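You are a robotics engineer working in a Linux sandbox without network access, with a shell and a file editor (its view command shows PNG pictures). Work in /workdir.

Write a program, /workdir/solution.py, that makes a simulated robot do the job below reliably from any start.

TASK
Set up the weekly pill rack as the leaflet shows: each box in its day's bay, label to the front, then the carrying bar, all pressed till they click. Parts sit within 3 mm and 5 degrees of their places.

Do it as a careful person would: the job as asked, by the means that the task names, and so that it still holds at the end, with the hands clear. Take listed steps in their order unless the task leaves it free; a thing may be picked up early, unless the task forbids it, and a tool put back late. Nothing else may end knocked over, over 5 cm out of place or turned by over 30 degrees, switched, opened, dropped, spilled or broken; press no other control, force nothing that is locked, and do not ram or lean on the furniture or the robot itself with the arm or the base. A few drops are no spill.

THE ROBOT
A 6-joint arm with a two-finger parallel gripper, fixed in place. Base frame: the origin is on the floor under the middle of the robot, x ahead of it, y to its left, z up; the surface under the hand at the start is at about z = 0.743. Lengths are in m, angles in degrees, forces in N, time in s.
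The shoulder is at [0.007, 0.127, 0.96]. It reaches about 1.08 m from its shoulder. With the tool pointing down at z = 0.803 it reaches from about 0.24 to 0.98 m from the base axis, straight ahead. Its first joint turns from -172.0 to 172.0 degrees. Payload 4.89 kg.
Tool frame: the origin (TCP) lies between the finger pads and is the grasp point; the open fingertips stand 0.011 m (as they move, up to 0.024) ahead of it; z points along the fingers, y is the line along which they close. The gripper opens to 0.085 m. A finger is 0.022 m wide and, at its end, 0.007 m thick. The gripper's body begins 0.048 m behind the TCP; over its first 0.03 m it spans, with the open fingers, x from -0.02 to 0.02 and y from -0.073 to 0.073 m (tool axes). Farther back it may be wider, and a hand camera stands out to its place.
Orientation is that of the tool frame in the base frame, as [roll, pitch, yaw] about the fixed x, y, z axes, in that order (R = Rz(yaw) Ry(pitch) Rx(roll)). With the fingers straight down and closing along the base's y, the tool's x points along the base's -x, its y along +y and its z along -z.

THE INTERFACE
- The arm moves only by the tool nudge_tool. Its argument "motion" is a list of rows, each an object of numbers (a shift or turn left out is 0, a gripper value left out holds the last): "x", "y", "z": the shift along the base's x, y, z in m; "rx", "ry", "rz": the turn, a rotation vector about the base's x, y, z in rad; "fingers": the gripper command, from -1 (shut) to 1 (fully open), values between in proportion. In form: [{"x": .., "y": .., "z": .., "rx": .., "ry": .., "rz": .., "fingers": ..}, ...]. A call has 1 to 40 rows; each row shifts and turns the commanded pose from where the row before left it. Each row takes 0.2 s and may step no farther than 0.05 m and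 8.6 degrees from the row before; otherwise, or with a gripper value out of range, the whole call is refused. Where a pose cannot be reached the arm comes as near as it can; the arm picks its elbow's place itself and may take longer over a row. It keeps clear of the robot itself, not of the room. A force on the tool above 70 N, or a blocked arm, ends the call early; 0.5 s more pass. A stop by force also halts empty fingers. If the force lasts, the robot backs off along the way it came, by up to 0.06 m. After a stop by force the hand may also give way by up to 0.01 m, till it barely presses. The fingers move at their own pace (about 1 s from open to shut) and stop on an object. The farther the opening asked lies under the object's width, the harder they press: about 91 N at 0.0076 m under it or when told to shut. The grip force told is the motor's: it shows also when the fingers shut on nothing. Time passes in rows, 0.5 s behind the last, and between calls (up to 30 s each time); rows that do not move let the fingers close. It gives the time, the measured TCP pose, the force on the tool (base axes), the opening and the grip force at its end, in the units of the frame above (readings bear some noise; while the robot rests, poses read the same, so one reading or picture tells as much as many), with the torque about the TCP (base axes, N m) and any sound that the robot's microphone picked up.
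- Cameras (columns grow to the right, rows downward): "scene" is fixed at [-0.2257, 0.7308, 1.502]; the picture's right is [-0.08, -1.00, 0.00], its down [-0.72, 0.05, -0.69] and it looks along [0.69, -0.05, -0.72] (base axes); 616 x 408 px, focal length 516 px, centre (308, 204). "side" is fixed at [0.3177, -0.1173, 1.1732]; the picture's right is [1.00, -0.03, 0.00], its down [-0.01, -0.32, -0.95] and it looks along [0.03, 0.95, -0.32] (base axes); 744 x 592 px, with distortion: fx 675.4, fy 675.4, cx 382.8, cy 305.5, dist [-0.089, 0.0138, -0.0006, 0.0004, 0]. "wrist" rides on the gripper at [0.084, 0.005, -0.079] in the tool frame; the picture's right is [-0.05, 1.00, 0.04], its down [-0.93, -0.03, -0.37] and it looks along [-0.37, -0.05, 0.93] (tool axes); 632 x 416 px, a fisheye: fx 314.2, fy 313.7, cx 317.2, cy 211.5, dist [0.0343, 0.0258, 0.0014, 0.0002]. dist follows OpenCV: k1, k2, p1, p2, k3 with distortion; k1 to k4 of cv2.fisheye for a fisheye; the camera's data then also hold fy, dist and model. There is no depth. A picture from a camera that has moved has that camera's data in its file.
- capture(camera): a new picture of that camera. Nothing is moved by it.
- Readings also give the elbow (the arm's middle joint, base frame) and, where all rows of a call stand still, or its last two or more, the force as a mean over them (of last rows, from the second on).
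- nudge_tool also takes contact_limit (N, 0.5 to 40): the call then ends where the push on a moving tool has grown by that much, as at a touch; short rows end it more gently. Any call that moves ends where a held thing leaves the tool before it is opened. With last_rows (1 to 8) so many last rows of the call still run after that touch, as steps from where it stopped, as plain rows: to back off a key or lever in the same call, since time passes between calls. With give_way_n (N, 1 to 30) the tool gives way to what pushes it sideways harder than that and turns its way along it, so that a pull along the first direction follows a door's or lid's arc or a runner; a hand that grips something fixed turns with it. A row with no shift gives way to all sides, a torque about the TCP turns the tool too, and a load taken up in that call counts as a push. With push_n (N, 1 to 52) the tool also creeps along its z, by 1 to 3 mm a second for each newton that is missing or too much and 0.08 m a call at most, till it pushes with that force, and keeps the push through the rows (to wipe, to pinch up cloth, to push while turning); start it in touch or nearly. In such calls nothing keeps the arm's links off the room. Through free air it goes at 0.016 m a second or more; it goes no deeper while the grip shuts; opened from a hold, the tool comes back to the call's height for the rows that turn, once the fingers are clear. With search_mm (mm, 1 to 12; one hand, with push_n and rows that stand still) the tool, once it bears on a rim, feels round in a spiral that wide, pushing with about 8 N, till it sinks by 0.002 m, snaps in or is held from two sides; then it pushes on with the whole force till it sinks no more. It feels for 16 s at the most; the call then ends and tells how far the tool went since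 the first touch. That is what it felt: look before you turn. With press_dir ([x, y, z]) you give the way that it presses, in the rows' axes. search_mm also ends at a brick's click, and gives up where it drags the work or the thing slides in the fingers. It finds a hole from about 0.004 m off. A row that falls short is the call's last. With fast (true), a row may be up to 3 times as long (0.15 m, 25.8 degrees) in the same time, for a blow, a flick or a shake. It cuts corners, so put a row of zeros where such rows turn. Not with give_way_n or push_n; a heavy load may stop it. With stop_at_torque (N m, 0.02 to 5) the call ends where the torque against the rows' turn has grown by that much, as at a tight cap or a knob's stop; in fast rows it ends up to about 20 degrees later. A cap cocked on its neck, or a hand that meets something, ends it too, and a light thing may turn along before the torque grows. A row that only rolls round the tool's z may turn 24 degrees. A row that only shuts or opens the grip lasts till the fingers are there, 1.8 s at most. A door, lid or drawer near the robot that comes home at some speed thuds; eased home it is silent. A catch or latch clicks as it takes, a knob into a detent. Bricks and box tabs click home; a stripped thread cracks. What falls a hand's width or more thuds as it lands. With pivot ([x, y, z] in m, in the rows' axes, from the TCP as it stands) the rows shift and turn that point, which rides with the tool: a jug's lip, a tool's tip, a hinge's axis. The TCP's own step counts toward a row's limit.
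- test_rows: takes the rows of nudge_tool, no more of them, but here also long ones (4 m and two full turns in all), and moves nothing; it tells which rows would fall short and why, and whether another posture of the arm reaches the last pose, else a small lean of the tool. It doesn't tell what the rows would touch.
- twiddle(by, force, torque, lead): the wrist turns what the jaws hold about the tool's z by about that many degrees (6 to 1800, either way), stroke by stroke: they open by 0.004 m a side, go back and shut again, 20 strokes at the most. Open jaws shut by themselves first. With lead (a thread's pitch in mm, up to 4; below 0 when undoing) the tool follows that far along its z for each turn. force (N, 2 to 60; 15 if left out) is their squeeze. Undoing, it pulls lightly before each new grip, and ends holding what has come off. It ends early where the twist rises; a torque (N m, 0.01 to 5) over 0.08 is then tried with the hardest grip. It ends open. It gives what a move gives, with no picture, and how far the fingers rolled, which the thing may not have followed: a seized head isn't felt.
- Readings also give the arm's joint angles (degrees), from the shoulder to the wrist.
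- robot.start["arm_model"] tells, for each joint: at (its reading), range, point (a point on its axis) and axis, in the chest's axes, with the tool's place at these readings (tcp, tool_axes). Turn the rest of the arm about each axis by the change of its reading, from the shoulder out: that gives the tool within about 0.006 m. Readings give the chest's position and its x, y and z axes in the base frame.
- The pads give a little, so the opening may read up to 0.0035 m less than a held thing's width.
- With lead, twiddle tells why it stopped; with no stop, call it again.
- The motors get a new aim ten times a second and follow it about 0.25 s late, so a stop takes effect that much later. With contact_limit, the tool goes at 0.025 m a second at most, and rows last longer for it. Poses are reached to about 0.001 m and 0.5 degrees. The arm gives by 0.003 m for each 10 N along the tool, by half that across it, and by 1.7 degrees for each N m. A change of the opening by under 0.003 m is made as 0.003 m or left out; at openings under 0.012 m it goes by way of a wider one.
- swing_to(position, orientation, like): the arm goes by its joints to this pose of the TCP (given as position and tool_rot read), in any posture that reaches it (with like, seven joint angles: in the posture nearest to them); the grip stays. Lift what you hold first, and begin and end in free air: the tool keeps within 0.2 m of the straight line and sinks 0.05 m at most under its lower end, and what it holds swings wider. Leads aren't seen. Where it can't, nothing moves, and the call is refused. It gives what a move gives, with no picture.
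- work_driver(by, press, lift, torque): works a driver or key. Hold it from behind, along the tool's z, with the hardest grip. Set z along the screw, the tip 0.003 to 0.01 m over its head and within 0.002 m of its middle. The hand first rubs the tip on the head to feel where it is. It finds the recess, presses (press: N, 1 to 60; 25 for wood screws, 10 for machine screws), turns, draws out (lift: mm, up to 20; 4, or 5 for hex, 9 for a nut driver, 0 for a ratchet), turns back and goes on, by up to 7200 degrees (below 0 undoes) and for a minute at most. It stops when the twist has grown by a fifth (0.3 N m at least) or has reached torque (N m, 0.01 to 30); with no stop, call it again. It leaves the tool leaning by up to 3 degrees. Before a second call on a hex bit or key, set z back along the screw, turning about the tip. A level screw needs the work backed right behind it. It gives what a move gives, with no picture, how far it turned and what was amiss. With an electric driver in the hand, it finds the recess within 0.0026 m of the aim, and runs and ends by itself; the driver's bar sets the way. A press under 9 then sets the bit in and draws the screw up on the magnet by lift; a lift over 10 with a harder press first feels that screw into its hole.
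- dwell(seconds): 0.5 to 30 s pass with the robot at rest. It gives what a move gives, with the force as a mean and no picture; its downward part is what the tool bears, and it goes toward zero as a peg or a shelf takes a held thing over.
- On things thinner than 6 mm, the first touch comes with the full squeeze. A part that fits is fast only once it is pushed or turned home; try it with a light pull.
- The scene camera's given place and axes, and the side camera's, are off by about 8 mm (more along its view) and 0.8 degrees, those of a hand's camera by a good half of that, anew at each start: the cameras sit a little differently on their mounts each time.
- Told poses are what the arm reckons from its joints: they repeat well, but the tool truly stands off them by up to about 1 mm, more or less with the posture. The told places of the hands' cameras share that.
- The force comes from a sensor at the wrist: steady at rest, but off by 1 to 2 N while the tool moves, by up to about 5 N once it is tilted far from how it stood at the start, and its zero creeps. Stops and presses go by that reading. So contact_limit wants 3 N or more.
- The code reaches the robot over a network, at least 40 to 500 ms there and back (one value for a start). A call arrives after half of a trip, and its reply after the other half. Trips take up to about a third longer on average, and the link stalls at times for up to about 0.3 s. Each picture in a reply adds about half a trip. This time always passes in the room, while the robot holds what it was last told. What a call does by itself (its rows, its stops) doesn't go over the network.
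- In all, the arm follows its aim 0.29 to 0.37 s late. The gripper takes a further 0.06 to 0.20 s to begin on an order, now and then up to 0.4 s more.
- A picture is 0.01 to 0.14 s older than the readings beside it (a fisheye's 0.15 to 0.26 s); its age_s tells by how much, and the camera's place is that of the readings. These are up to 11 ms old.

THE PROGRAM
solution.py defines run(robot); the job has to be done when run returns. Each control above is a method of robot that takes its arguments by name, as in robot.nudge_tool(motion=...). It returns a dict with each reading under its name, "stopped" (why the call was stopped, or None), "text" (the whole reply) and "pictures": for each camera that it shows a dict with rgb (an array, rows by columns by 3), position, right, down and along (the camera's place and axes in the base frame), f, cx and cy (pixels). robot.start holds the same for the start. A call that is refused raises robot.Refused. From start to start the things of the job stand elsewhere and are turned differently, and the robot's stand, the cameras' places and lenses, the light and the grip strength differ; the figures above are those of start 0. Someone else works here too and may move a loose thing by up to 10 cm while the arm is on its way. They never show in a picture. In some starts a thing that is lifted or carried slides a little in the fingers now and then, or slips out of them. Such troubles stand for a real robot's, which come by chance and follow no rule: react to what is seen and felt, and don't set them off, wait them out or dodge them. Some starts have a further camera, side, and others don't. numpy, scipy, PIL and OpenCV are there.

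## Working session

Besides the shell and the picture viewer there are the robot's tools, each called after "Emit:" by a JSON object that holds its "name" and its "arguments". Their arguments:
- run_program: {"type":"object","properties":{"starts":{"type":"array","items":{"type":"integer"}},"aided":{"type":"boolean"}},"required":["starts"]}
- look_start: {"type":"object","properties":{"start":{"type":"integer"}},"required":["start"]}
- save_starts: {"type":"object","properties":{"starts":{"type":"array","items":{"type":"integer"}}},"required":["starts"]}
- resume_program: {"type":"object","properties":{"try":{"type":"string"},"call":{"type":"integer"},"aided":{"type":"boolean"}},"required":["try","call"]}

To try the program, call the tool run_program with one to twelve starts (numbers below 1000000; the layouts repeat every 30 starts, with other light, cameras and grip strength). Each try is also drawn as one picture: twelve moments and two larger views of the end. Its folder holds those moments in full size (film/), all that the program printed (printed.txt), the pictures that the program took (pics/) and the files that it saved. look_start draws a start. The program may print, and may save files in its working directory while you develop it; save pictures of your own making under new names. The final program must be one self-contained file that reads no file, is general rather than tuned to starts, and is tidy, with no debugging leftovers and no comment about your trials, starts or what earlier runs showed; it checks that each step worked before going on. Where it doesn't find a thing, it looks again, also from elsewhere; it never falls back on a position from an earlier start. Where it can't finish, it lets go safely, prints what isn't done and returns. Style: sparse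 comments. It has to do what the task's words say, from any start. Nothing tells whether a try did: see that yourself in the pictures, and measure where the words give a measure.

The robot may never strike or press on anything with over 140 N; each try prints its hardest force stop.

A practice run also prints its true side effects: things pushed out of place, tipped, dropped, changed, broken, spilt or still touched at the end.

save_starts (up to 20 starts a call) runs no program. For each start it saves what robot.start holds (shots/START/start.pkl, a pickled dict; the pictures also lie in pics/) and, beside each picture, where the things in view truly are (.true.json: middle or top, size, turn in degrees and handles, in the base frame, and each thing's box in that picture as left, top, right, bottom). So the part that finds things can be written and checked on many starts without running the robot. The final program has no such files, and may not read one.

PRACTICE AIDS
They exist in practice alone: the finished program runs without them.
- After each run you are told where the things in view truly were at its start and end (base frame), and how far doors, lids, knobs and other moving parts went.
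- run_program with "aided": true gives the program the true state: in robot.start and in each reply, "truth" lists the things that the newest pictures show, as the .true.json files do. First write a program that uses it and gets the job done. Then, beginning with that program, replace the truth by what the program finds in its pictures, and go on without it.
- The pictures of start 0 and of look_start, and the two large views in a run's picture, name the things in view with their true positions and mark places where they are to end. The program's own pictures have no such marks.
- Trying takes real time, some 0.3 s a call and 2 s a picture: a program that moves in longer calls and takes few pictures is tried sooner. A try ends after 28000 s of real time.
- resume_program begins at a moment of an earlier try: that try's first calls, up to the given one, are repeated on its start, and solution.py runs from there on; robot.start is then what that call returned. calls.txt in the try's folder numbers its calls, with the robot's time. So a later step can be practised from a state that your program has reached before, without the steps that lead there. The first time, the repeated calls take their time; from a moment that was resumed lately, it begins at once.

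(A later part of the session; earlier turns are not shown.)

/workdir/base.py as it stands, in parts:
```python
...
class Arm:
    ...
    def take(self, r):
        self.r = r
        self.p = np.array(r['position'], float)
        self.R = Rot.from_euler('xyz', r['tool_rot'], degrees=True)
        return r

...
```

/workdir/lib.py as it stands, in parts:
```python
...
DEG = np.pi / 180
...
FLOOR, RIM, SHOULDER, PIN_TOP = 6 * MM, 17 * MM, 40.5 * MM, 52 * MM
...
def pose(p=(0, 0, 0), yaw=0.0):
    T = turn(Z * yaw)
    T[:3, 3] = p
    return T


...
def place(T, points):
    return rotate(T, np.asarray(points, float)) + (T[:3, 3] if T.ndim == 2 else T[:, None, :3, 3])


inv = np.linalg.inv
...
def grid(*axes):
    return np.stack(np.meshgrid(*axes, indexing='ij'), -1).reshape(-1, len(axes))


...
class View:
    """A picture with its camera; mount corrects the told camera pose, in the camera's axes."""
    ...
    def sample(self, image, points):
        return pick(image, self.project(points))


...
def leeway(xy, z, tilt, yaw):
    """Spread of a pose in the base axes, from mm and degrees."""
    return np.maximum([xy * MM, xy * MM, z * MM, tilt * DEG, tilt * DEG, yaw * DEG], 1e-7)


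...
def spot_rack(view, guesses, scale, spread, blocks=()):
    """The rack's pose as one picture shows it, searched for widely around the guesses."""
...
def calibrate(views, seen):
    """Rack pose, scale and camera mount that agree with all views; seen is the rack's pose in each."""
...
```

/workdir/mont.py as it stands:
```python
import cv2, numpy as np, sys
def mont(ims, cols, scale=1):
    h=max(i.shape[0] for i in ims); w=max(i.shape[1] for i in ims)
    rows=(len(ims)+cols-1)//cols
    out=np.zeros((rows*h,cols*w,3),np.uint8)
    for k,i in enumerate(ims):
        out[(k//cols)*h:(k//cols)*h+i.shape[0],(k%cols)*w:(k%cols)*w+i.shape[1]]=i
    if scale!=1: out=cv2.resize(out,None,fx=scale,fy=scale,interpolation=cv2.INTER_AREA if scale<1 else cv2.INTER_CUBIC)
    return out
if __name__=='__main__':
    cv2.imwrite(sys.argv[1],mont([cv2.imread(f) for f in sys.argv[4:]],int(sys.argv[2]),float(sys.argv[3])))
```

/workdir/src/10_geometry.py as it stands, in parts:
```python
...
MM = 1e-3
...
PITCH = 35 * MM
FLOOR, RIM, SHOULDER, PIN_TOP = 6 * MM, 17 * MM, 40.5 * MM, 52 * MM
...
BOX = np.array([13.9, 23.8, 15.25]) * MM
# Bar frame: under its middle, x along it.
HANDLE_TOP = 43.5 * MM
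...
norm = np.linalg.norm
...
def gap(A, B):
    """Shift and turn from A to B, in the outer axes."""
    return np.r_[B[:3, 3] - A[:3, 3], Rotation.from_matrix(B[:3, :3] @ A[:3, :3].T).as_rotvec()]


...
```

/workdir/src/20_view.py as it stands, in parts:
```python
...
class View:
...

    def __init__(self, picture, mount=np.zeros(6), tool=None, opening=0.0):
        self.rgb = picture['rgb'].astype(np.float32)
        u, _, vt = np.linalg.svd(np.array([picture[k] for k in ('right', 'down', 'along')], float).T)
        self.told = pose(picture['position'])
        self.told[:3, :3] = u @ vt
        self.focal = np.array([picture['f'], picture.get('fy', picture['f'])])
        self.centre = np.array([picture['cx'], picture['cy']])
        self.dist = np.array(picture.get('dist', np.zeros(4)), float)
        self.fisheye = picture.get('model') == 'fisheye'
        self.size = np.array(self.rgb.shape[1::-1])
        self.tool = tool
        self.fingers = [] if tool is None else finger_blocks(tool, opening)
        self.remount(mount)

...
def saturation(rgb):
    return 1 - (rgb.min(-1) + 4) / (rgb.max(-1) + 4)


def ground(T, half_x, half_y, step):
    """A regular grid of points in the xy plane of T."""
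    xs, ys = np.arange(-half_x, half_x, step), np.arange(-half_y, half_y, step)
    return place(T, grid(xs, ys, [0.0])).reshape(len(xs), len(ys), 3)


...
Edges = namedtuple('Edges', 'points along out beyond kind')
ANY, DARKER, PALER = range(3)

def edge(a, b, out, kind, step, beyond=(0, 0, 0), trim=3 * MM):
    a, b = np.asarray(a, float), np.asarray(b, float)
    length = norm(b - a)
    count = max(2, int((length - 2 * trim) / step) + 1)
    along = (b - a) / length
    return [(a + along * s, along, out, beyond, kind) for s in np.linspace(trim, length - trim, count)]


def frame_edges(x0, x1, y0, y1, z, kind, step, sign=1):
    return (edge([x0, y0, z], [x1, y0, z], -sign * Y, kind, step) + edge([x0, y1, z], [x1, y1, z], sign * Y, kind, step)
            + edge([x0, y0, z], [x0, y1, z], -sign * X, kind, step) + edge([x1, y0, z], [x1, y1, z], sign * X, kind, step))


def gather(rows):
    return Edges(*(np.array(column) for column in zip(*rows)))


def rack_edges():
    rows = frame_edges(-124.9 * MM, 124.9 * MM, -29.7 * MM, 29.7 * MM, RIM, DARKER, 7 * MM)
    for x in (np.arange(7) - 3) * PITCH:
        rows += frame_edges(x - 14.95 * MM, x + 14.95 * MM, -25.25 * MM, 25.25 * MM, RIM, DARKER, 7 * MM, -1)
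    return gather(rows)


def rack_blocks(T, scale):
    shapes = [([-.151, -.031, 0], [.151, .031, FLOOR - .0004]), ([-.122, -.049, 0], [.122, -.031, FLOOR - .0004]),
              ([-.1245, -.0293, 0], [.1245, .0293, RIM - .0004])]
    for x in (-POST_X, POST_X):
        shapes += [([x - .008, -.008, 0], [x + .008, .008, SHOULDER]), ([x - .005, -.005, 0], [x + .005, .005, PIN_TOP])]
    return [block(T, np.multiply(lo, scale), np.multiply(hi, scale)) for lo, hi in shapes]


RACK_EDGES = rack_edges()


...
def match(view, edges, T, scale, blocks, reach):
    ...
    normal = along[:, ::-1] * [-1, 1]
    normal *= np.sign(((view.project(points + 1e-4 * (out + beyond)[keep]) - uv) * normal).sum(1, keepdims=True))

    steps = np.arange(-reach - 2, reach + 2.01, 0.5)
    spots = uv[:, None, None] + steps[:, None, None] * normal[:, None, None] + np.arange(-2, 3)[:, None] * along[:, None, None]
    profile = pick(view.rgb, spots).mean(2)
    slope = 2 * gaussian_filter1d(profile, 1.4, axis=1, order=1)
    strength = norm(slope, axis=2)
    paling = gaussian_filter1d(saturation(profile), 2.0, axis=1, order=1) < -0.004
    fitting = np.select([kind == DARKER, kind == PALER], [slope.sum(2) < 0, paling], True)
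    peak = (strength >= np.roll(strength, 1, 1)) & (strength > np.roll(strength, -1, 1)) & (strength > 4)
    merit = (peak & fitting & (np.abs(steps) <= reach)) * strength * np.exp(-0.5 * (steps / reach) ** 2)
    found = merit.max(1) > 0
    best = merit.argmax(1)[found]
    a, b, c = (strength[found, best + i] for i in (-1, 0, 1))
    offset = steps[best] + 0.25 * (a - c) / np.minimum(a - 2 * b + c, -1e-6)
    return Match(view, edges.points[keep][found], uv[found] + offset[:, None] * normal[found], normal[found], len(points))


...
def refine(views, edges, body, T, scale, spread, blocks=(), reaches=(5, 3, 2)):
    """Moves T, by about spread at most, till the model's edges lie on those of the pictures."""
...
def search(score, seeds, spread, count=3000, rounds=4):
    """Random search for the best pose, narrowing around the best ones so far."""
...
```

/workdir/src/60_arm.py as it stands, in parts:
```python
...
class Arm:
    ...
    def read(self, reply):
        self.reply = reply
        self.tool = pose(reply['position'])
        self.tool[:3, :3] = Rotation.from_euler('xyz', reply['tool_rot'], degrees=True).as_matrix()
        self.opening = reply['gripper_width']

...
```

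Emit:
{"name": "run_program", "arguments": {"starts": [0,1,2,7,8,11,12,15,19,23,24,26], "aided": true}}

```text
start 0: the program ran to its end; ended at 46 s after 27 calls; force stops 0; side effects: none; picture: runs/006_start0/film.png
truly, at the start (base frame, m): monday pill box middle [0.313, 0.891, 0.767], turned 117.0 degrees; tuesday pill box middle [0.17, 0.872, 0.767], turned -29.0 degrees; wednesday pill box middle [0.601, 0.621, 0.767], turned -50.0 degrees; thursday pill box middle [0.251, 0.937, 0.767], turned -112.0 degrees; friday pill box middle [0.218, 0.815, 0.767], turned 77.0 degrees; saturday pill box middle [0.635, 0.564, 0.767], turned -32.0 degrees; sunday pill box middle [0.596, 0.52, 0.767], turned -127.0 degrees; carrying bar middle [0.501, 0.769, 0.773], turned 141.0 degrees
truly, at the end (base frame, m): monday pill box middle [0.313, 0.891, 0.767], turned 117.0 degrees; tuesday pill box middle [0.17, 0.872, 0.767], turned -29.0 degrees; wednesday pill box middle [0.601, 0.621, 0.767], turned -50.0 degrees; thursday pill box middle [0.251, 0.937, 0.767], turned -112.0 degrees; friday pill box middle [0.218, 0.815, 0.767], turned 77.0 degrees; saturday pill box middle [0.635, 0.564, 0.767], turned -32.0 degrees; sunday pill box middle [0.596, 0.52, 0.767], turned -127.0 degrees; carrying bar middle [0.501, 0.769, 0.773], turned 141.0 degrees; grey project board middle [0.428, 0.717, 0.747], turned -41.0 degrees; pill rack leaflet middle [0.567, 0.975, 0.875], turned -51.0 degrees; weighted week rack middle [0.39, 0.674, 0.777], turned -41.0 degrees
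0.9813780260707635 1581 0.9908507532466577 [ 4.89 -0.29  2.21 -0.4  -0.98 11.2 ] [389.36 674.4  752.38] -41.58199639346111

start 1: the program ran to its end; ended at 43 s after 27 calls; force stops 0; side effects: none; picture: runs/006_start1/film.png
truly, at the start (base frame, m): monday pill box middle [0.657, 0.483, 0.771], turned -149.0 degrees; tuesday pill box middle [0.663, 0.597, 0.771], turned -59.0 degrees; wednesday pill box middle [0.405, 0.856, 0.771], turned -37.0 degrees; thursday pill box middle [0.317, 0.768, 0.771], turned 125.0 degrees; friday pill box middle [0.281, 0.808, 0.771], turned 152.0 degrees; saturday pill box middle [0.344, 0.88, 0.771], turned -122.0 degrees; sunday pill box middle [0.72, 0.551, 0.771], turned -177.0 degrees; carrying bar middle [0.558, 0.745, 0.778], turned 136.0 degrees
truly, at the end (base frame, m): monday pill box middle [0.657, 0.483, 0.771], turned -149.0 degrees; tuesday pill box middle [0.663, 0.597, 0.771], turned -59.0 degrees; wednesday pill box middle [0.405, 0.856, 0.771], turned -37.0 degrees; thursday pill box middle [0.317, 0.768, 0.771], turned 125.0 degrees; friday pill box middle [0.281, 0.808, 0.771], turned 152.0 degrees; saturday pill box middle [0.344, 0.88, 0.771], turned -122.0 degrees; sunday pill box middle [0.72, 0.551, 0.771], turned -177.0 degrees; carrying bar middle [0.558, 0.745, 0.778], turned 136.0 degrees; grey project board middle [0.508, 0.692, 0.751], turned -44.0 degrees; weighted week rack middle [0.472, 0.654, 0.782], turned -44.0 degrees; pill rack leaflet middle [0.709, 0.945, 0.88], turned -35.0 degrees
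0.9758576874205845 1536 1.036358039932554 [-1.01  0.82  8.64  3.49  9.    1.87] [473.3  653.69 756.8 ] -43.56634830951455

start 2: the program ran to its end; ended at 51 s after 27 calls; force stops 0; side effects: none; picture: runs/006_start2/film.png
truly, at the start (base frame, m): monday pill box middle [0.331, 0.734, 0.762], turned 2.0 degrees; tuesday pill box middle [0.413, 0.813, 0.762], turned -60.0 degrees; wednesday pill box middle [0.351, 0.674, 0.762], turned -46.0 degrees; thursday pill box middle [0.77, 0.465, 0.762], turned 110.0 degrees; friday pill box middle [0.665, 0.395, 0.762], turned 130.0 degrees; saturday pill box middle [0.435, 0.772, 0.762], turned 107.0 degrees; sunday pill box middle [0.724, 0.507, 0.762], turned -21.0 degrees; carrying bar middle [0.589, 0.647, 0.769], turned 136.0 degrees
truly, at the end (base frame, m): monday pill box middle [0.331, 0.734, 0.762], turned 2.0 degrees; tuesday pill box middle [0.413, 0.813, 0.762], turned -60.0 degrees; wednesday pill box middle [0.351, 0.674, 0.762], turned -46.0 degrees; thursday pill box middle [0.77, 0.465, 0.762], turned 110.0 degrees; friday pill box middle [0.665, 0.395, 0.762], turned 130.0 degrees; saturday pill box middle [0.435, 0.772, 0.762], turned 107.0 degrees; sunday pill box middle [0.724, 0.507, 0.762], turned -21.0 degrees; carrying bar middle [0.589, 0.647, 0.769], turned 136.0 degrees; grey project board middle [0.539, 0.595, 0.742], turned -44.0 degrees; weighted week rack middle [0.502, 0.557, 0.773], turned -44.0 degrees; pill rack leaflet middle [0.671, 0.884, 0.871], turned -51.0 degrees
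0.9817380352644837 1559 1.0063417386761668 [ 1.14  3.92  3.19 -1.11 -2.87 -3.46] [502.09 557.39 748.22] -43.956651991004954

start 7: the program ran to its end; ended at 48 s after 27 calls; force stops 0; side effects: none; picture: runs/006_start7/film.png
truly, at the start (base frame, m): monday pill box middle [0.649, 0.582, 0.764], turned -8.0 degrees; tuesday pill box middle [0.615, 0.46, 0.764], turned 176.0 degrees; wednesday pill box middle [0.208, 0.81, 0.764], turned 123.0 degrees; thursday pill box middle [0.247, 0.771, 0.764], turned 124.0 degrees; friday pill box middle [0.702, 0.558, 0.764], turned -154.0 degrees; saturday pill box middle [0.261, 0.881, 0.764], turned -42.0 degrees; sunday pill box middle [0.333, 0.87, 0.764], turned -76.0 degrees; carrying bar middle [0.488, 0.719, 0.77], turned 140.0 degrees; weighted week rack middle [0.409, 0.629, 0.775], turned -40.0 degrees
truly, at the end (base frame, m): monday pill box middle [0.649, 0.582, 0.764], turned -8.0 degrees; tuesday pill box middle [0.615, 0.46, 0.764], turned 176.0 degrees; wednesday pill box middle [0.208, 0.81, 0.764], turned 123.0 degrees; thursday pill box middle [0.247, 0.771, 0.764], turned 124.0 degrees; friday pill box middle [0.702, 0.558, 0.764], turned -154.0 degrees; saturday pill box middle [0.261, 0.881, 0.764], turned -42.0 degrees; sunday pill box middle [0.333, 0.87, 0.764], turned -76.0 degrees; carrying bar middle [0.488, 0.719, 0.77], turned 140.0 degrees; grey project board middle [0.447, 0.674, 0.744], turned -40.0 degrees; weighted week rack middle [0.409, 0.629, 0.775], turned -40.0 degrees; pill rack leaflet middle [0.564, 0.939, 0.873], turned -35.0 degrees
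0.9730069052102951 1550 1.0317666920034545 [  1.09   0.63 -10.06  -7.79   6.76  -4.74] [409.12 629.99 749.48] -40.01670766346373

start 8: the program ran to its end; ended at 60 s after 27 calls; force stops 0; side effects: none; picture: runs/006_start8/film.png
truly, at the start (base frame, m): monday pill box middle [0.331, 0.799, 0.765], turned 88.0 degrees; tuesday pill box middle [0.435, 0.82, 0.765], turned 140.0 degrees; wednesday pill box middle [0.731, 0.506, 0.765], turned 160.0 degrees; thursday pill box middle [0.348, 0.743, 0.765], turned 117.0 degrees; friday pill box middle [0.674, 0.444, 0.765], turned -56.0 degrees; saturday pill box middle [0.683, 0.548, 0.765], turned -62.0 degrees; sunday pill box middle [0.415, 0.884, 0.765], turned 68.0 degrees; carrying bar middle [0.59, 0.703, 0.771], turned 132.0 degrees; weighted week rack middle [0.495, 0.617, 0.776], turned -48.0 degrees
truly, at the end (base frame, m): monday pill box middle [0.331, 0.799, 0.765], turned 88.0 degrees; tuesday pill box middle [0.435, 0.82, 0.765], turned 140.0 degrees; wednesday pill box middle [0.731, 0.506, 0.765], turned 160.0 degrees; thursday pill box middle [0.348, 0.743, 0.765], turned 117.0 degrees; friday pill box middle [0.674, 0.444, 0.765], turned -56.0 degrees; saturday pill box middle [0.683, 0.548, 0.765], turned -62.0 degrees; sunday pill box middle [0.415, 0.884, 0.765], turned 68.0 degrees; carrying bar middle [0.59, 0.703, 0.771], turned 132.0 degrees; grey project board middle [0.535, 0.653, 0.745], turned -48.0 degrees; pill rack leaflet middle [0.725, 0.863, 0.873], turned -52.0 degrees; weighted week rack middle [0.495, 0.617, 0.776], turned -48.0 degrees
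0.9820742637644047 1534 1.029111173452799 [ 4.37 -0.09 -1.69  0.18  5.62  3.58] [495.24 617.21 750.7 ] -48.03978201108937

start 11: the program ran to its end; ended at 46 s after 27 calls; force stops 0; side effects: none; picture: runs/006_start11/film.png
truly, at the start (base frame, m): monday pill box middle [0.773, 0.38, 0.762], turned 141.0 degrees; tuesday pill box middle [0.433, 0.76, 0.762], turned 34.0 degrees; wednesday pill box middle [0.341, 0.684, 0.762], turned 45.0 degrees; thursday pill box middle [0.487, 0.708, 0.762], turned -43.0 degrees; friday pill box middle [0.398, 0.646, 0.762], turned 120.0 degrees; saturday pill box middle [0.74, 0.439, 0.762], turned -41.0 degrees; sunday pill box middle [0.684, 0.315, 0.762], turned -19.0 degrees; carrying bar middle [0.608, 0.587, 0.768], turned 129.0 degrees; weighted week rack middle [0.517, 0.505, 0.772], turned -48.0 degrees; grey project board middle [0.561, 0.545, 0.743], turned -48.0 degrees
truly, at the end (base frame, m): monday pill box middle [0.773, 0.38, 0.762], turned 141.0 degrees; tuesday pill box middle [0.433, 0.76, 0.762], turned 34.0 degrees; wednesday pill box middle [0.341, 0.684, 0.762], turned 45.0 degrees; thursday pill box middle [0.487, 0.708, 0.762], turned -43.0 degrees; friday pill box middle [0.398, 0.646, 0.762], turned 120.0 degrees; saturday pill box middle [0.74, 0.439, 0.762], turned -41.0 degrees; sunday pill box middle [0.684, 0.315, 0.762], turned -19.0 degrees; carrying bar middle [0.608, 0.587, 0.768], turned 129.0 degrees; grey project board middle [0.561, 0.545, 0.743], turned -48.0 degrees; weighted week rack middle [0.517, 0.505, 0.772], turned -48.0 degrees; pill rack leaflet middle [0.79, 0.757, 0.872], turned -31.0 degrees
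truly, parts that move: pink mailer left front ear turns from 90 (shut) to 0 (open) degrees: -0 at the start, -0 to -0 on the way, -0 at the end; pink mailer left outer wall turns from 90 (shut) to 0 (open) degrees: -0 at the start, -0 to -0 on the way, -0 at the end; pink mailer front wall turns from 90 (shut) to 0 (open) degrees: -0 at the start, -0 to -0 on the way, -0 at the end; pink mailer left wall top turns from 90 (shut) to 0 (open) degrees: 0 at the start, 0 to 0 on the way, 0 at the end; pink mailer left inner wall turns from 90 (shut) to 0 (open) degrees: 0 at the start, 0 to 0 on the way, 0 at the end
0.9548387096774194 1480 0.9737632648759567 [  1.88   3.23 -10.67  -7.85   4.37   8.16] [517.78 504.88 748.6 ] -48.3354375622835

start 12: the program ran to its end; ended at 44 s after 27 calls; force stops 0; side effects: none; picture: runs/006_start12/film.png
truly, at the start (base frame, m): monday pill box middle [0.664, 0.562, 0.758], turned -77.0 degrees; tuesday pill box middle [0.681, 0.506, 0.758], turned -164.0 degrees; wednesday pill box middle [0.342, 0.814, 0.758], turned 171.0 degrees; thursday pill box middle [0.644, 0.42, 0.758], turned 142.0 degrees; friday pill box middle [0.19, 0.772, 0.758], turned -71.0 degrees; saturday pill box middle [0.287, 0.865, 0.758], turned 90.0 degrees; sunday pill box middle [0.274, 0.762, 0.758], turned -42.0 degrees; carrying bar middle [0.495, 0.692, 0.764], turned 144.0 degrees; weighted week rack middle [0.415, 0.605, 0.768], turned -39.0 degrees; grey project board middle [0.45, 0.649, 0.738], turned -39.0 degrees
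truly, at the end (base frame, m): monday pill box middle [0.664, 0.562, 0.758], turned -77.0 degrees; tuesday pill box middle [0.681, 0.506, 0.758], turned -164.0 degrees; wednesday pill box middle [0.342, 0.814, 0.758], turned 171.0 degrees; thursday pill box middle [0.644, 0.42, 0.758], turned 142.0 degrees; friday pill box middle [0.19, 0.772, 0.758], turned -71.0 degrees; saturday pill box middle [0.287, 0.865, 0.758], turned 90.0 degrees; sunday pill box middle [0.274, 0.762, 0.758], turned -42.0 degrees; carrying bar middle [0.495, 0.692, 0.764], turned 144.0 degrees; grey project board middle [0.45, 0.649, 0.738], turned -39.0 degrees; weighted week rack middle [0.415, 0.605, 0.768], turned -39.0 degrees; pill rack leaflet middle [0.556, 0.937, 0.867], turned -31.0 degrees
0.974375 1559 1.0261242418280176 [ 4.67  1.16  0.5  -4.76  1.55  1.32] [414.57 604.72 743.47] -39.03832104517274

start 15: the program ran to its end; ended at 50 s after 27 calls; force stops 0; side effects: none; picture: runs/006_start15/film.png
truly, at the start (base frame, m): monday pill box middle [0.263, 0.885, 0.76], turned -81.0 degrees; tuesday pill box middle [0.231, 0.72, 0.76], turned 9.0 degrees; wednesday pill box middle [0.62, 0.584, 0.76], turned -143.0 degrees; thursday pill box middle [0.229, 0.787, 0.76], turned -31.0 degrees; friday pill box middle [0.311, 0.821, 0.76], turned -99.0 degrees; saturday pill box middle [0.562, 0.442, 0.76], turned 84.0 degrees; sunday pill box middle [0.676, 0.54, 0.76], turned -120.0 degrees; carrying bar middle [0.471, 0.705, 0.766], turned 142.0 degrees; weighted week rack middle [0.393, 0.621, 0.77], turned -40.0 degrees; grey project board middle [0.426, 0.661, 0.74], turned -40.0 degrees
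truly, at the end (base frame, m): monday pill box middle [0.263, 0.885, 0.76], turned -81.0 degrees; tuesday pill box middle [0.231, 0.72, 0.76], turned 9.0 degrees; wednesday pill box middle [0.62, 0.584, 0.76], turned -143.0 degrees; thursday pill box middle [0.229, 0.787, 0.76], turned -31.0 degrees; friday pill box middle [0.311, 0.821, 0.76], turned -99.0 degrees; saturday pill box middle [0.562, 0.442, 0.76], turned 84.0 degrees; sunday pill box middle [0.676, 0.54, 0.76], turned -120.0 degrees; carrying bar middle [0.471, 0.705, 0.766], turned 142.0 degrees; grey project board middle [0.426, 0.661, 0.74], turned -40.0 degrees; weighted week rack middle [0.393, 0.621, 0.77], turned -40.0 degrees; pill rack leaflet middle [0.613, 0.902, 0.869], turned -41.0 degrees
0.950186799501868 1526 0.9810654733360958 [-0.73 -3.56 10.7  -4.73  3.06  2.61] [392.96 620.57 745.75] -39.88904596435241

start 19: the program ran to its end; ended at 45 s after 27 calls; force stops 0; side effects: none; picture: runs/006_start19/film.png
truly, at the start (base frame, m): monday pill box middle [0.556, 0.532, 0.76], turned -54.0 degrees; tuesday pill box middle [0.32, 0.804, 0.76], turned 110.0 degrees; wednesday pill box middle [0.631, 0.483, 0.76], turned 128.0 degrees; thursday pill box middle [0.551, 0.417, 0.76], turned -33.0 degrees; friday pill box middle [0.187, 0.761, 0.76], turned 101.0 degrees; saturday pill box middle [0.242, 0.848, 0.76], turned -84.0 degrees; sunday pill box middle [0.24, 0.724, 0.76], turned -43.0 degrees; carrying bar middle [0.479, 0.692, 0.767], turned 140.0 degrees; weighted week rack middle [0.374, 0.591, 0.771], turned -46.0 degrees; grey project board middle [0.415, 0.63, 0.74], turned -46.0 degrees
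truly, at the end (base frame, m): monday pill box middle [0.556, 0.532, 0.76], turned -54.0 degrees; tuesday pill box middle [0.32, 0.804, 0.76], turned 110.0 degrees; wednesday pill box middle [0.631, 0.483, 0.76], turned 128.0 degrees; thursday pill box middle [0.551, 0.417, 0.76], turned -33.0 degrees; friday pill box middle [0.187, 0.761, 0.76], turned 101.0 degrees; saturday pill box middle [0.242, 0.848, 0.76], turned -84.0 degrees; sunday pill box middle [0.24, 0.724, 0.76], turned -43.0 degrees; carrying bar middle [0.479, 0.692, 0.767], turned 140.0 degrees; grey project board middle [0.415, 0.63, 0.74], turned -46.0 degrees; weighted week rack middle [0.374, 0.591, 0.771], turned -46.0 degrees; pill rack leaflet middle [0.576, 0.926, 0.868], turned -32.0 degrees
0.9759427828348505 1501 1.0464216539557702 [-2.56  1.13  2.7   0.87 -6.83  6.49] [374.5  591.31 745.76] -46.29783699267933

start 23: the program ran to its end; ended at 44 s after 27 calls; force stops 0; side effects: none; picture: runs/006_start23/film.png
truly, at the start (base frame, m): monday pill box middle [0.125, 0.778, 0.772], turned -50.0 degrees; tuesday pill box middle [0.153, 0.746, 0.772], turned -52.0 degrees; wednesday pill box middle [0.586, 0.533, 0.772], turned -46.0 degrees; thursday pill box middle [0.199, 0.807, 0.772], turned -25.0 degrees; friday pill box middle [0.537, 0.569, 0.772], turned -78.0 degrees; saturday pill box middle [0.49, 0.465, 0.772], turned 74.0 degrees; sunday pill box middle [0.191, 0.879, 0.772], turned -135.0 degrees; carrying bar middle [0.397, 0.723, 0.778], turned 134.0 degrees; weighted week rack middle [0.314, 0.609, 0.782], turned -41.0 degrees; grey project board middle [0.351, 0.651, 0.751], turned -41.0 degrees
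truly, at the end (base frame, m): monday pill box middle [0.125, 0.778, 0.772], turned -50.0 degrees; tuesday pill box middle [0.153, 0.746, 0.772], turned -52.0 degrees; wednesday pill box middle [0.586, 0.533, 0.772], turned -46.0 degrees; thursday pill box middle [0.199, 0.807, 0.772], turned -25.0 degrees; friday pill box middle [0.537, 0.569, 0.772], turned -78.0 degrees; saturday pill box middle [0.49, 0.465, 0.772], turned 74.0 degrees; sunday pill box middle [0.191, 0.879, 0.772], turned -135.0 degrees; carrying bar middle [0.397, 0.723, 0.778], turned 134.0 degrees; pill rack leaflet middle [0.483, 0.862, 0.88], turned -42.0 degrees; grey project board middle [0.351, 0.651, 0.751], turned -41.0 degrees; weighted week rack middle [0.314, 0.609, 0.782], turned -41.0 degrees
0.9643080776455855 1540 1.0320104169539888 [ 4.33 -1.22 -2.54  1.01  0.29  0.34] [314.46 610.8  757.87] -40.707612738282585

start 24: the program ran to its end; ended at 45 s after 27 calls; force stops 0; side effects: none; picture: runs/006_start24/film.png
truly, at the start (base frame, m): monday pill box middle [0.654, 0.344, 0.768], turned 74.0 degrees; tuesday pill box middle [0.748, 0.424, 0.768], turned -20.0 degrees; wednesday pill box middle [0.663, 0.457, 0.768], turned 123.0 degrees; thursday pill box middle [0.373, 0.737, 0.768], turned 117.0 degrees; friday pill box middle [0.322, 0.668, 0.768], turned 1.0 degrees; saturday pill box middle [0.266, 0.693, 0.768], turned -177.0 degrees; sunday pill box middle [0.323, 0.779, 0.768], turned 127.0 degrees; carrying bar middle [0.551, 0.615, 0.774], turned 137.0 degrees; weighted week rack middle [0.463, 0.521, 0.779], turned -43.0 degrees; grey project board middle [0.5, 0.561, 0.747], turned -43.0 degrees
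truly, at the end (base frame, m): monday pill box middle [0.654, 0.344, 0.768], turned 74.0 degrees; tuesday pill box middle [0.748, 0.424, 0.768], turned -20.0 degrees; wednesday pill box middle [0.663, 0.457, 0.768], turned 123.0 degrees; thursday pill box middle [0.373, 0.737, 0.768], turned 117.0 degrees; friday pill box middle [0.322, 0.668, 0.768], turned 1.0 degrees; saturday pill box middle [0.266, 0.693, 0.768], turned -177.0 degrees; sunday pill box middle [0.323, 0.779, 0.768], turned 127.0 degrees; carrying bar middle [0.551, 0.615, 0.774], turned 137.0 degrees; grey project board middle [0.5, 0.561, 0.747], turned -43.0 degrees; weighted week rack middle [0.463, 0.521, 0.779], turned -43.0 degrees; pill rack leaflet middle [0.643, 0.807, 0.876], turned -39.0 degrees
0.9822222222222222 1547 1.042229282042461 [-0.3   3.7  -7.08 -3.32  9.24 -0.71] [462.71 521.58 752.9 ] -43.08073195065895

start 26: the program ran to its end; ended at 46 s after 27 calls; force stops 0; side effects: none; picture: runs/006_start26/film.png
truly, at the start (base frame, m): monday pill box middle [0.185, 0.809, 0.763], turned -128.0 degrees; tuesday pill box middle [0.238, 0.768, 0.763], turned -71.0 degrees; wednesday pill box middle [0.594, 0.46, 0.763], turned -88.0 degrees; thursday pill box middle [0.314, 0.852, 0.763], turned 21.0 degrees; friday pill box middle [0.282, 0.908, 0.763], turned -167.0 degrees; saturday pill box middle [0.698, 0.508, 0.763], turned 148.0 degrees; sunday pill box middle [0.623, 0.552, 0.763], turned 123.0 degrees; carrying bar middle [0.508, 0.727, 0.769], turned 143.0 degrees; weighted week rack middle [0.412, 0.636, 0.773], turned -43.0 degrees
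truly, at the end (base frame, m): monday pill box middle [0.185, 0.809, 0.763], turned -128.0 degrees; tuesday pill box middle [0.238, 0.768, 0.763], turned -71.0 degrees; wednesday pill box middle [0.594, 0.46, 0.763], turned -88.0 degrees; thursday pill box middle [0.314, 0.852, 0.763], turned 21.0 degrees; friday pill box middle [0.282, 0.908, 0.763], turned -167.0 degrees; saturday pill box middle [0.698, 0.508, 0.763], turned 148.0 degrees; sunday pill box middle [0.623, 0.552, 0.763], turned 123.0 degrees; carrying bar middle [0.508, 0.727, 0.769], turned 143.0 degrees; grey project board middle [0.447, 0.674, 0.743], turned -43.0 degrees; weighted week rack middle [0.412, 0.636, 0.773], turned -43.0 degrees; pill rack leaflet middle [0.592, 0.972, 0.872], turned -61.0 degrees
truly, parts that move: pink mailer right front ear turns from 90 (shut) to 0 (open) degrees: -0 at the start, -0 to -0 on the way, -0 at the end; pink mailer right inner wall turns from 90 (shut) to 0 (open) degrees: 0 at the start, 0 to 0 on the way, 0 at the end
0.9785992217898832 1509 0.9799620027839797 [-1.09 -1.25  3.01 -3.41 -4.   -2.24] [411.35 636.39 748.58] -42.94917211519676
```

```bash
cd /workdir; cat src/[123]*.py > lib.py; cat > prep.py <<'E'
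from lib import *
import pickle, glob
np.set_printoptions(suppress=True,linewidth=200,precision=2)
def views_of(log,mount=np.zeros(6)):
    V=[];last=None
    for n,kw,r in log:
        if 'position' in r: last=r
        if n=='capture' and kw['camera']=='wrist':
            T=pose(last['position']); T[:3,:3]=Rotation.from_euler('xyz',last['tool_rot'],degrees=True).as_matrix()
            V.append(View(r['pictures']['wrist'],mount,T,last['gripper_width']))
    return V
if __name__=='__main__':
    out={}
    for d in sorted(glob.glob('runs/00[56]_start*')):
        log=pickle.load(open(d+'/log.pkl','rb')); V=views_of(log)
        tr={t['name'][:3]:t for n,k,r in log for t in r['truth']}
        T=pose(tr['wei']['centre'][:2]+[tr['wei']['foot_top_z'][0]],tr['wei']['yaw']*DEG)@pose(.009*Y)
        seen=[spot_rack(v,[T],1.0,leeway(20,20,0,1.5)).pose for v in V[1:8]]
        fit,scale,mount=calibrate(V[1:8],seen)
        out[d]=(fit.pose,scale,mount,tr)
    pickle.dump(out,open('cal.pkl','wb'))
E
python3 prep.py; python3 - <<'E'
from prep import *
from mont import mont
C=pickle.load(open('cal.pkl','rb')); ims=[]
for d,(T,s,m,tr) in C.items():
    V=views_of(pickle.load(open(d+'/log.pkl','rb')),m)
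    ims.append(V[8].rgb[:330,100:560,::-1].astype(np.uint8))
    v=V[7]; w=np.median(v.sample(v.rgb,place(T,s*grid(np.linspace(-.1,.1,30),[-.0275,.0275],[RIM]))),0)
    g=np.median(v.sample(v.rgb,place(T,s*grid(np.linspace(-.1,.1,30),[.05,.06],[0]))),0)
    tb=np.median(V[0].sample(V[0].rgb,place(T,s*grid(np.linspace(-.1,.1,30),[-.12,-.13],[0]))),0)
    def hs(c):
        c=c/g*g.mean(); h=cv2.cvtColor((c/255).astype(np.float32)[None,None],cv2.COLOR_RGB2HSV)[0,0]; return '%3d/%2d/%2d'%(h[0],h[1]*100,min(99,h[2]*100))
    row=[]
    for k in ('mon','tue','wed','thu','fri','sat','sun'):
        B=pose(tr[k]['centre'],tr[k]['yaw']*DEG); v=V[8] if (inv(T)@B)[0,3]<0 else V[10]
        row.append(hs(np.median(v.sample(v.rgb,place(B,grid([-.005,0,.005],[0,.01],[.016]))),0)))
    B=pose(tr['car']['centre'],tr['car']['yaw']*DEG); v=V[12]
    row.append(hs(np.median(v.sample(v.rgb,place(B,grid([-.1,-.08,.08,.1],[0],[-.011]))),0)))
    print(d[14:].ljust(2),' '.join(row),'tab',hs(tb),'w',hs(w),g.astype(int))
cv2.imwrite('tmp/a.png',mont(ims,5,.8))
E
```

```text
3  356/57/71  22/76/75  44/76/77 108/53/47 212/65/60 272/49/51 335/35/81 204/36/34 tab  34/39/74 w  39/ 8/96 [120 119 112]
4   13/77/92  38/55/92  65/61/97 121/43/73 221/60/85 284/44/72 340/18/92 206/40/50 tab  61/24/92 w  41/ 4/83 [140 125 122]
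0  354/65/66  19/61/81  41/70/82 104/44/54 211/54/57 272/47/51 334/36/76 209/43/41 tab  37/37/68 w  33/ 9/81 [91 93 99]
1   16/85/69  36/83/77  58/73/80 126/46/59 222/55/74 282/44/60 352/30/80 211/39/44 tab  51/35/67 w 170/ 1/77 [120 108  89]
11  12/76/70  32/77/93  56/72/93 121/43/54 220/60/78 281/44/57 350/33/88 210/37/43 tab  39/27/84 w  47/ 8/92 [135 126 119]
12   3/82/69  26/94/78  47/98/68 114/61/48 218/69/62 277/54/55 341/47/78 213/46/40 tab  42/45/71 w  32/ 6/75 [97 94 95]
15   2/62/99  36/76/99  56/87/99 111/61/88 214/71/99 276/56/93 318/27/99 208/45/61 tab  33/24/99 w 277/ 8/99 [143 152 138]
19 350/69/79  19/71/93  43/76/95 104/59/61 211/55/70 271/47/67 327/37/92 203/39/52 tab  19/32/77 w  55/ 5/94 [123 116 117]
2   13/90/78  31/99/84  52/99/81 120/59/49 221/74/68 282/58/57 349/44/78 214/49/42 tab  45/48/79 w  42/ 6/82 [88 86 75]
23   6/70/93  31/81/97  52/82/97 114/51/69 217/64/80 278/51/68 338/27/97 214/41/46 tab  45/33/65 w  51/ 6/96 [117 115 110]
24   6/84/65  27/93/72  49/95/73 116/58/41 217/74/55 278/54/49 343/42/71 214/48/35 tab  48/38/62 w  34/ 8/67 [62 66 66]
26   5/67/97  32/87/97  49/92/96 114/56/73 218/57/91 277/54/66 342/41/95 211/41/60 tab  40/15/97 w 185/ 1/99 [140 137 132]
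7    2/77/53  26/88/64  48/84/68 112/59/45 215/71/47 275/46/49 339/39/66 214/38/31 tab  53/28/60 w  59/ 6/68 [80 73 66]
8    3/68/60  27/81/69  48/79/69 114/51/46 216/65/51 277/49/47 344/35/71 210/41/36 tab  25/33/60 w  40/ 8/70 [79 86 91]
```

View /workdir/tmp/a.png

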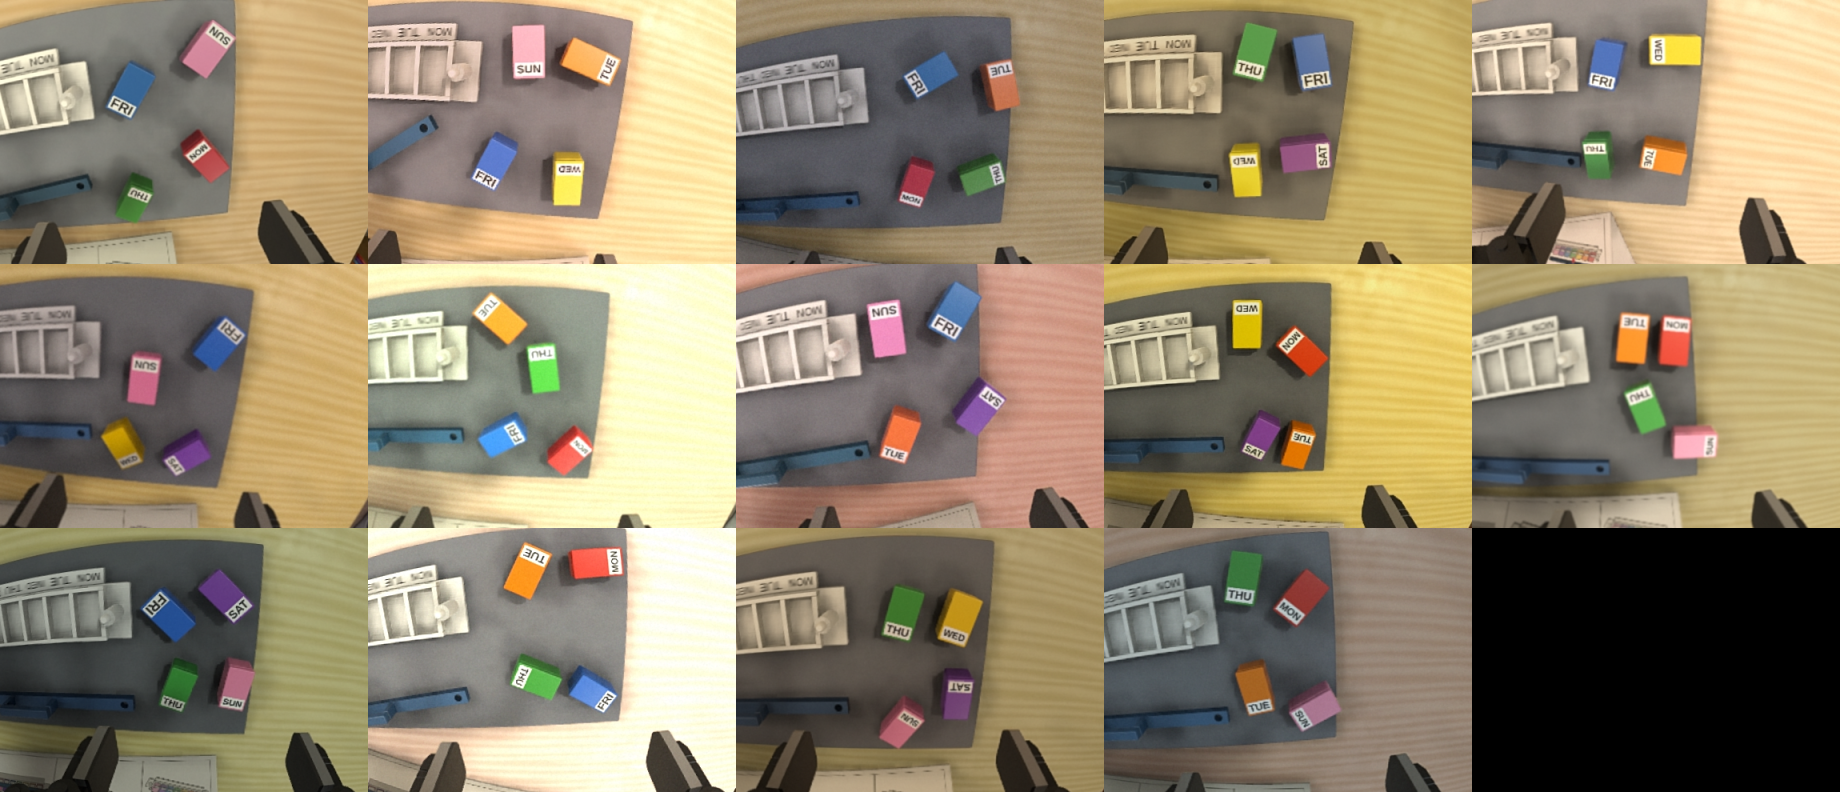

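```bash
cd /workdir; python3 - <<'E'
s=open('src/20_view.py').read()
s=s.replace("def __init__(self, picture, mount=np.zeros(6), tool=None, opening=0.0):\n        self.rgb = picture['rgb'].astype(np.float32)","def __init__(self, picture, mount=np.zeros(6), tool=None, opening=0.0, balance=1.0):\n        self.rgb = (picture['rgb'] * balance).astype(np.float32)")
s=s.replace("ANY, DARKER, PALER = range(3)","ANY, DARKER, OUTLINE = range(3)")
s=s.replace("""    paling = gaussian_filter1d(saturation(profile), 2.0, axis=1, order=1) < -0.004
    fitting = np.select([kind == DARKER, kind == PALER], [slope.sum(2) < 0, paling], True)
""","""    fitting = (kind != DARKER) | (slope.sum(2) < 0)
""")
s=s.replace('''RACK_EDGES = rack_edges()
''','''def block_edges(lo, hi, kind, step, top_kind):
    rows = []
    for axis, a, b in product(range(3), (0, 1), (0, 1)):
        i, j = (axis + 1) % 3, (axis + 2) % 3
        ends = np.array([lo, hi], float)
        ends[:, i], ends[:, j] = ends[a, i], ends[b, j]
        out, beyond = np.eye(3)[i] * (2 * a - 1), np.eye(3)[j] * (2 * b - 1)
        rows += edge(*ends, out, top_kind if (out + beyond)[2] > 0 else kind, step, beyond)
    return rows


def box_blocks(T, scale):
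    return [(T, BOX * scale - 0.3 * MM)]


RACK_EDGES = rack_edges()
BLANK_EDGES = gather(block_edges(-BOX, BOX, OUTLINE, 3 * MM, OUTLINE))
BOX_EDGES = gather(block_edges(-BOX, BOX, OUTLINE, 3 * MM, OUTLINE) + frame_edges(*LABEL, BOX[2], DARKER, 1.5 * MM))
''')
open('src/20_view.py','w').write(s)
s=open('src/10_geometry.py').read()
s=s.replace("# Bar frame","LABEL = np.array([-12.2, 12.2, -21.9, -9.6]) * MM\n# Bar frame")
open('src/10_geometry.py','w').write(s)
E
cat > src/40_boxes.py <<'E'
# ---------------------------------------------------------------- finding the boxes

LABEL_MIDDLE = np.array([0, LABEL[2:].mean(), BOX[2]])
LABEL_SPOTS = LABEL_MIDDLE + grid(np.linspace(-11, 11, 8), np.linspace(-5, 5, 4), [0]) * MM
LID_SPOTS = BOX[2] * Z + grid(np.linspace(-11.5, 11.5, 5), np.linspace(-7.5, 21.5, 6), [0]) * MM
AROUND_LID = np.array([p + 2.5 * MM * out for p, _, out, _, _ in
                       frame_edges(-BOX[0], BOX[0], -BOX[1], BOX[1], BOX[2], ANY, 5 * MM)])


def hue(rgb):
    r, g, b = np.moveaxis(rgb, -1, 0)
    return np.arctan2(np.sqrt(3) * (g - b), 2 * r - g - b)


def lid_colour(view, T, scale):
    return np.median(view.sample(view.rgb, place(T, LID_SPOTS * scale)), 0)


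def labels(view, region, half_x, half_y):
    """Places in the plane of the region that show dark print on a pale ground."""
    points = ground(region, half_x, half_y, MM)
    rgb = view.sample(view.rgb, points)
    paper = cv2.morphologyEx(rgb, cv2.MORPH_CLOSE, cv2.getStructuringElement(cv2.MORPH_ELLIPSE, (9, 9)))
    ink = (1 - (rgb.max(2) + 20) / (paper.max(2) + 20)) * (saturation(paper) < 0.3) * (paper.min(2) > 90)
    ink = cv2.GaussianBlur(ink, (0, 0), 4.5)
    return points[(ink > 0.045) & (ink == cv2.dilate(ink, np.ones((19, 19))))]


def upright_boxes(view, region, half_x, half_y, scale, blocks):
    """Fits of the boxes that stand on the region, found by their labels."""
    def likeness(poses):
        poses = poses @ pose(-LABEL_MIDDLE * scale)
        lid, label, around = (view.sample(view.rgb, place(poses, s * scale)) for s in (LID_SPOTS, LABEL_SPOTS, AROUND_LID))
        colour = lid.mean(1, keepdims=True)
        unlike = [np.minimum(norm(c - colour, axis=2) / 60, 1).mean(1) for c in (lid, label, around)]
        whiter = np.minimum(4 * (saturation(lid).mean(1) - saturation(label).mean(1)), 0.5)
        return unlike[1] + unlike[2] - 2 * unlike[0] + whiter - saturation(label).mean(1)

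    fits = []
    for p in labels(view, region @ pose(2 * BOX[2] * scale * Z), half_x, half_y):
        T, score = search(likeness, [pose(p)], leeway(6, 0, 0, 180), 2500, 3)
        if score > 1.2:
            fit = refine([view], BOX_EDGES, box_blocks, T @ pose(-LABEL_MIDDLE * scale), scale, leeway(3, 0.3, 0, 5), blocks, (3, 2))
            if fit.support > 0.65 and fit.count > 55 and saturation(lid_colour(view, fit.pose, scale)) > 0.1:
                fits.append(fit)
    fits.sort(key=lambda fit: -fit.count)
    return [f for i, f in enumerate(fits) if all(norm(gap(f.pose, g.pose)[:3]) > 0.02 for g in fits[:i])]


def lettering(view, T, half_x, half_y):
    """The print around the origin of T, cropped to its extent and made comparable."""
    grey = view.sample(view.rgb.max(2), ground(T, half_x, half_y, 0.25 * MM))
    ink = np.maximum(np.percentile(grey, 75) - grey, 0)
    for axis in (0, 1):
        share = np.cumsum(ink.sum(1 - axis) ** 2) / ((ink.sum(1 - axis) ** 2).sum() + 1e-9)
        first, last = np.searchsorted(share, [0.005, 0.995]).clip(0, len(share) - 1)
        ink = ink.take(range(first, last + 1), axis)
    ink = cv2.GaussianBlur(cv2.resize(ink, (12, 36), interpolation=cv2.INTER_AREA), (0, 0), 1.0)
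    ink -= cv2.GaussianBlur(ink, (0, 0), 5.0)
    return ink.ravel() / (norm(ink) + 1e-9)


E
cat src/[1234]*.py > lib.py; cat > t_box.py <<'E'
from prep import *
from mont import mont
import time
C=pickle.load(open('cal.pkl','rb')); ims=[]; E=[]; margins=[]; DB={}
K=('mon','tue','wed','thu','fri','sat','sun')
for d,(T,s,m,tr) in C.items():
    V=views_of(pickle.load(open(d+'/log.pkl','rb')),m)
    v=V[7]; g=np.median(v.sample(v.rgb,place(T,s*grid(np.linspace(-.1,.1,30),[.05,.06],[0]))),0)
    for v in V: v.rgb*=g.mean()/g
    strip=np.array([lettering(V[7],T@pose(s*np.array([(i-3)*PITCH,-.0408,FLOOR])),.0165*s,.0065*s) for i in range(7)])
    ims.append(np.hstack([np.clip(128-x.reshape(36,12).T[::-1]*900,0,255) for x in strip]))
    line=d[14:]; t=time.time(); L={}
    for i in (0,8,9,10,11):
        F=upright_boxes(V[i],T@pose(.04*Y),.42,.25,s,rack_blocks(T,s)); line+=' |'
        for f in F:
            e=[gap(pose(tr[k]['centre'],tr[k]['yaw']*DEG),f.pose) for k in K]; j=np.argmin([norm(x[:3]) for x in e]); e=e[j]
            if norm(e[:3])>.006 or abs(e[5])>.08: line+=' BAD(%.2f,%d,%s)'%(f.support,f.count,(inv(T)@f.pose)[:2,3]); continue
            l=lettering(V[i],f.pose@pose(LABEL_MIDDLE*s),.0112*s,.0052*s); c=strip@l; L[j]=l
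            mg=c[j]-np.delete(c,j).max(); margins.append((i,mg,c[j]))
            line+=' %d:%d'%(j,f.support*100)+('!' if mg<0 else '')
            if i: E.append(e); DB.setdefault((d,j),[]).append((i,f.pose))
    ims.append(np.hstack([np.clip(128-L.get(j,0*l).reshape(36,12).T[::-1]*900,0,255) for j in range(7)]))
    print(line,round(time.time()-t,1))
E=np.array(E); print(E.mean(0)*1000,E.std(0)*1000)
M=np.array(margins)
for i in (0,8,9): print(i,np.percentile(M[M[:,0]==i,1],[0,5,50]),np.percentile(M[M[:,0]==i,2],[0,5,50]))
pickle.dump(DB,open('boxes.pkl','wb'))
cv2.imwrite('tmp/a.png',cv2.resize(np.hstack([np.vstack(ims[:14]),np.vstack(ims[14:])]).astype(np.uint8),None,fx=2,fy=2))
E
python3 t_box.py
```

```text
3 | 0:90 5:100 4:89 1:86! 6:82! 2:89 | 0:93 3:90 6:82! 4:76 | 0:89 4:100 6:77! 3:81 | 5:96 3:96 2:93 1:91 | 2:96 5:83 1:92 9.0
4 | 4:93 3:93 1:89 0:89 5:88 2:85 6:83! | 2:86 4:82 6:85! 1:68 | 4:96 2:90 1:65 | 0:87 5:80 3:77 | 3:86 5:73 10.8
0 | 3:100 0:96 1:88! 5:87 4:86 2:77 6:69! | 3:84 1:79 0:76 2:78! 4:73 | 1:84 0:80 3:77 4:80 | 5:87 6:86! 2:81 | 6:98! 2:92 5:83 8.5
1 | 3:98 5:97 0:97 4:92 1:90 6:81! 2:74 | 2:87 5:79 4:75 3:70 | 2:84 4:81 5:72 3:89 | 1:95 0:90 6:77! | 1:88 6:84! 0:100 8.8
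11 | 0:98 6:93! 4:88 5:96! 3:88 2:72 | 3:90 1:76 4:74 2:69 | 2:87 3:83 1:74 4:94 | 6:88! 0:86 5:81 | 5:84 0:89 9.0
12 | 3:90 4:79 0:74 5:73! 1:73! 6:72! 2:83 | 6:85! 2:80 5:78 4:72 | 6:94! 4:76 5:72 2:87 | 0:89 2:79! 3:79 1:76 | 1:79 0:87 7.9
15 | 0:89 2:79! 3:77 5:77 6:72 1:70 4:68 | 4:76 1:67 | 0:84 3:75 4:74 | 4:89! 6:76! 2:73 5:67 | 6:80 2:77 11.6
19 | 5:94 2:91 0:89 4:87 1:83 6:82! 3:81 | 5:89 6:85! 1:82 4:81 | 1:91! 5:79 4:77 | 0:91 3:86 2:77 | 2:95 0:80 8.7
2 | 5:96 0:94 3:93 4:88 1:86 2:81 6:77! | 2:93 1:92 0:91 5:78 | 1:92 5:89 0:85 | 6:94! 3:81 4:80 | 6:97! 3:88 4:98 8.4
23 | 6:77! 1:77 3:77 0:73 4:73 2:73! | 3:71 6:68! 1:71 | 3:74 6:66! 0:65 1:76 | 2:76 4:70 | 2:87 4:86 5:81 8.9
24 | 0:97 1:95 2:93 5:92 6:89 4:85 3:95 | 2:93 4:84 6:79! 5:75 3:74 | 3:88 4:96 5:66 | 1:93 2:87 0:74 | 1:94 2:77 0:100 7.8
26 | 1:97 3:95 6:95! 5:94 0:92 4:87 2:81 | 3:85 0:79 4:73 1:81 | 0:89 3:85 4:80 | 2:91 5:83 6:76! | 5:90 6:87! 11.0
7 | 5:100 3:96 1:88 4:88 2:74 0:88 | 6:89! 5:85 3:83 2:74 | 5:87 3:83 2:73 6:78 | 0:91 1:87 4:78 | 0:88 7.6
8 | 4:97 3:94 5:93 0:89 1:87 2:81 6:71! | 1:81 6:74! | 0:94 1:87 6:79! | 5:87 4:87 2:78 | 2:93 4:100 5:80 7.3
[-0.13 -0.2   1.18  0.   -0.    1.16] [ 0.77  0.76  0.5   0.    0.   13.75]
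0 [-0.42 -0.25  0.2 ] [-0.17  0.22  0.51]
8 [-0.17 -0.14  0.38] [0.17 0.22 0.57]
9 [-0.12 -0.08  0.39] [0.15 0.19 0.55]
```

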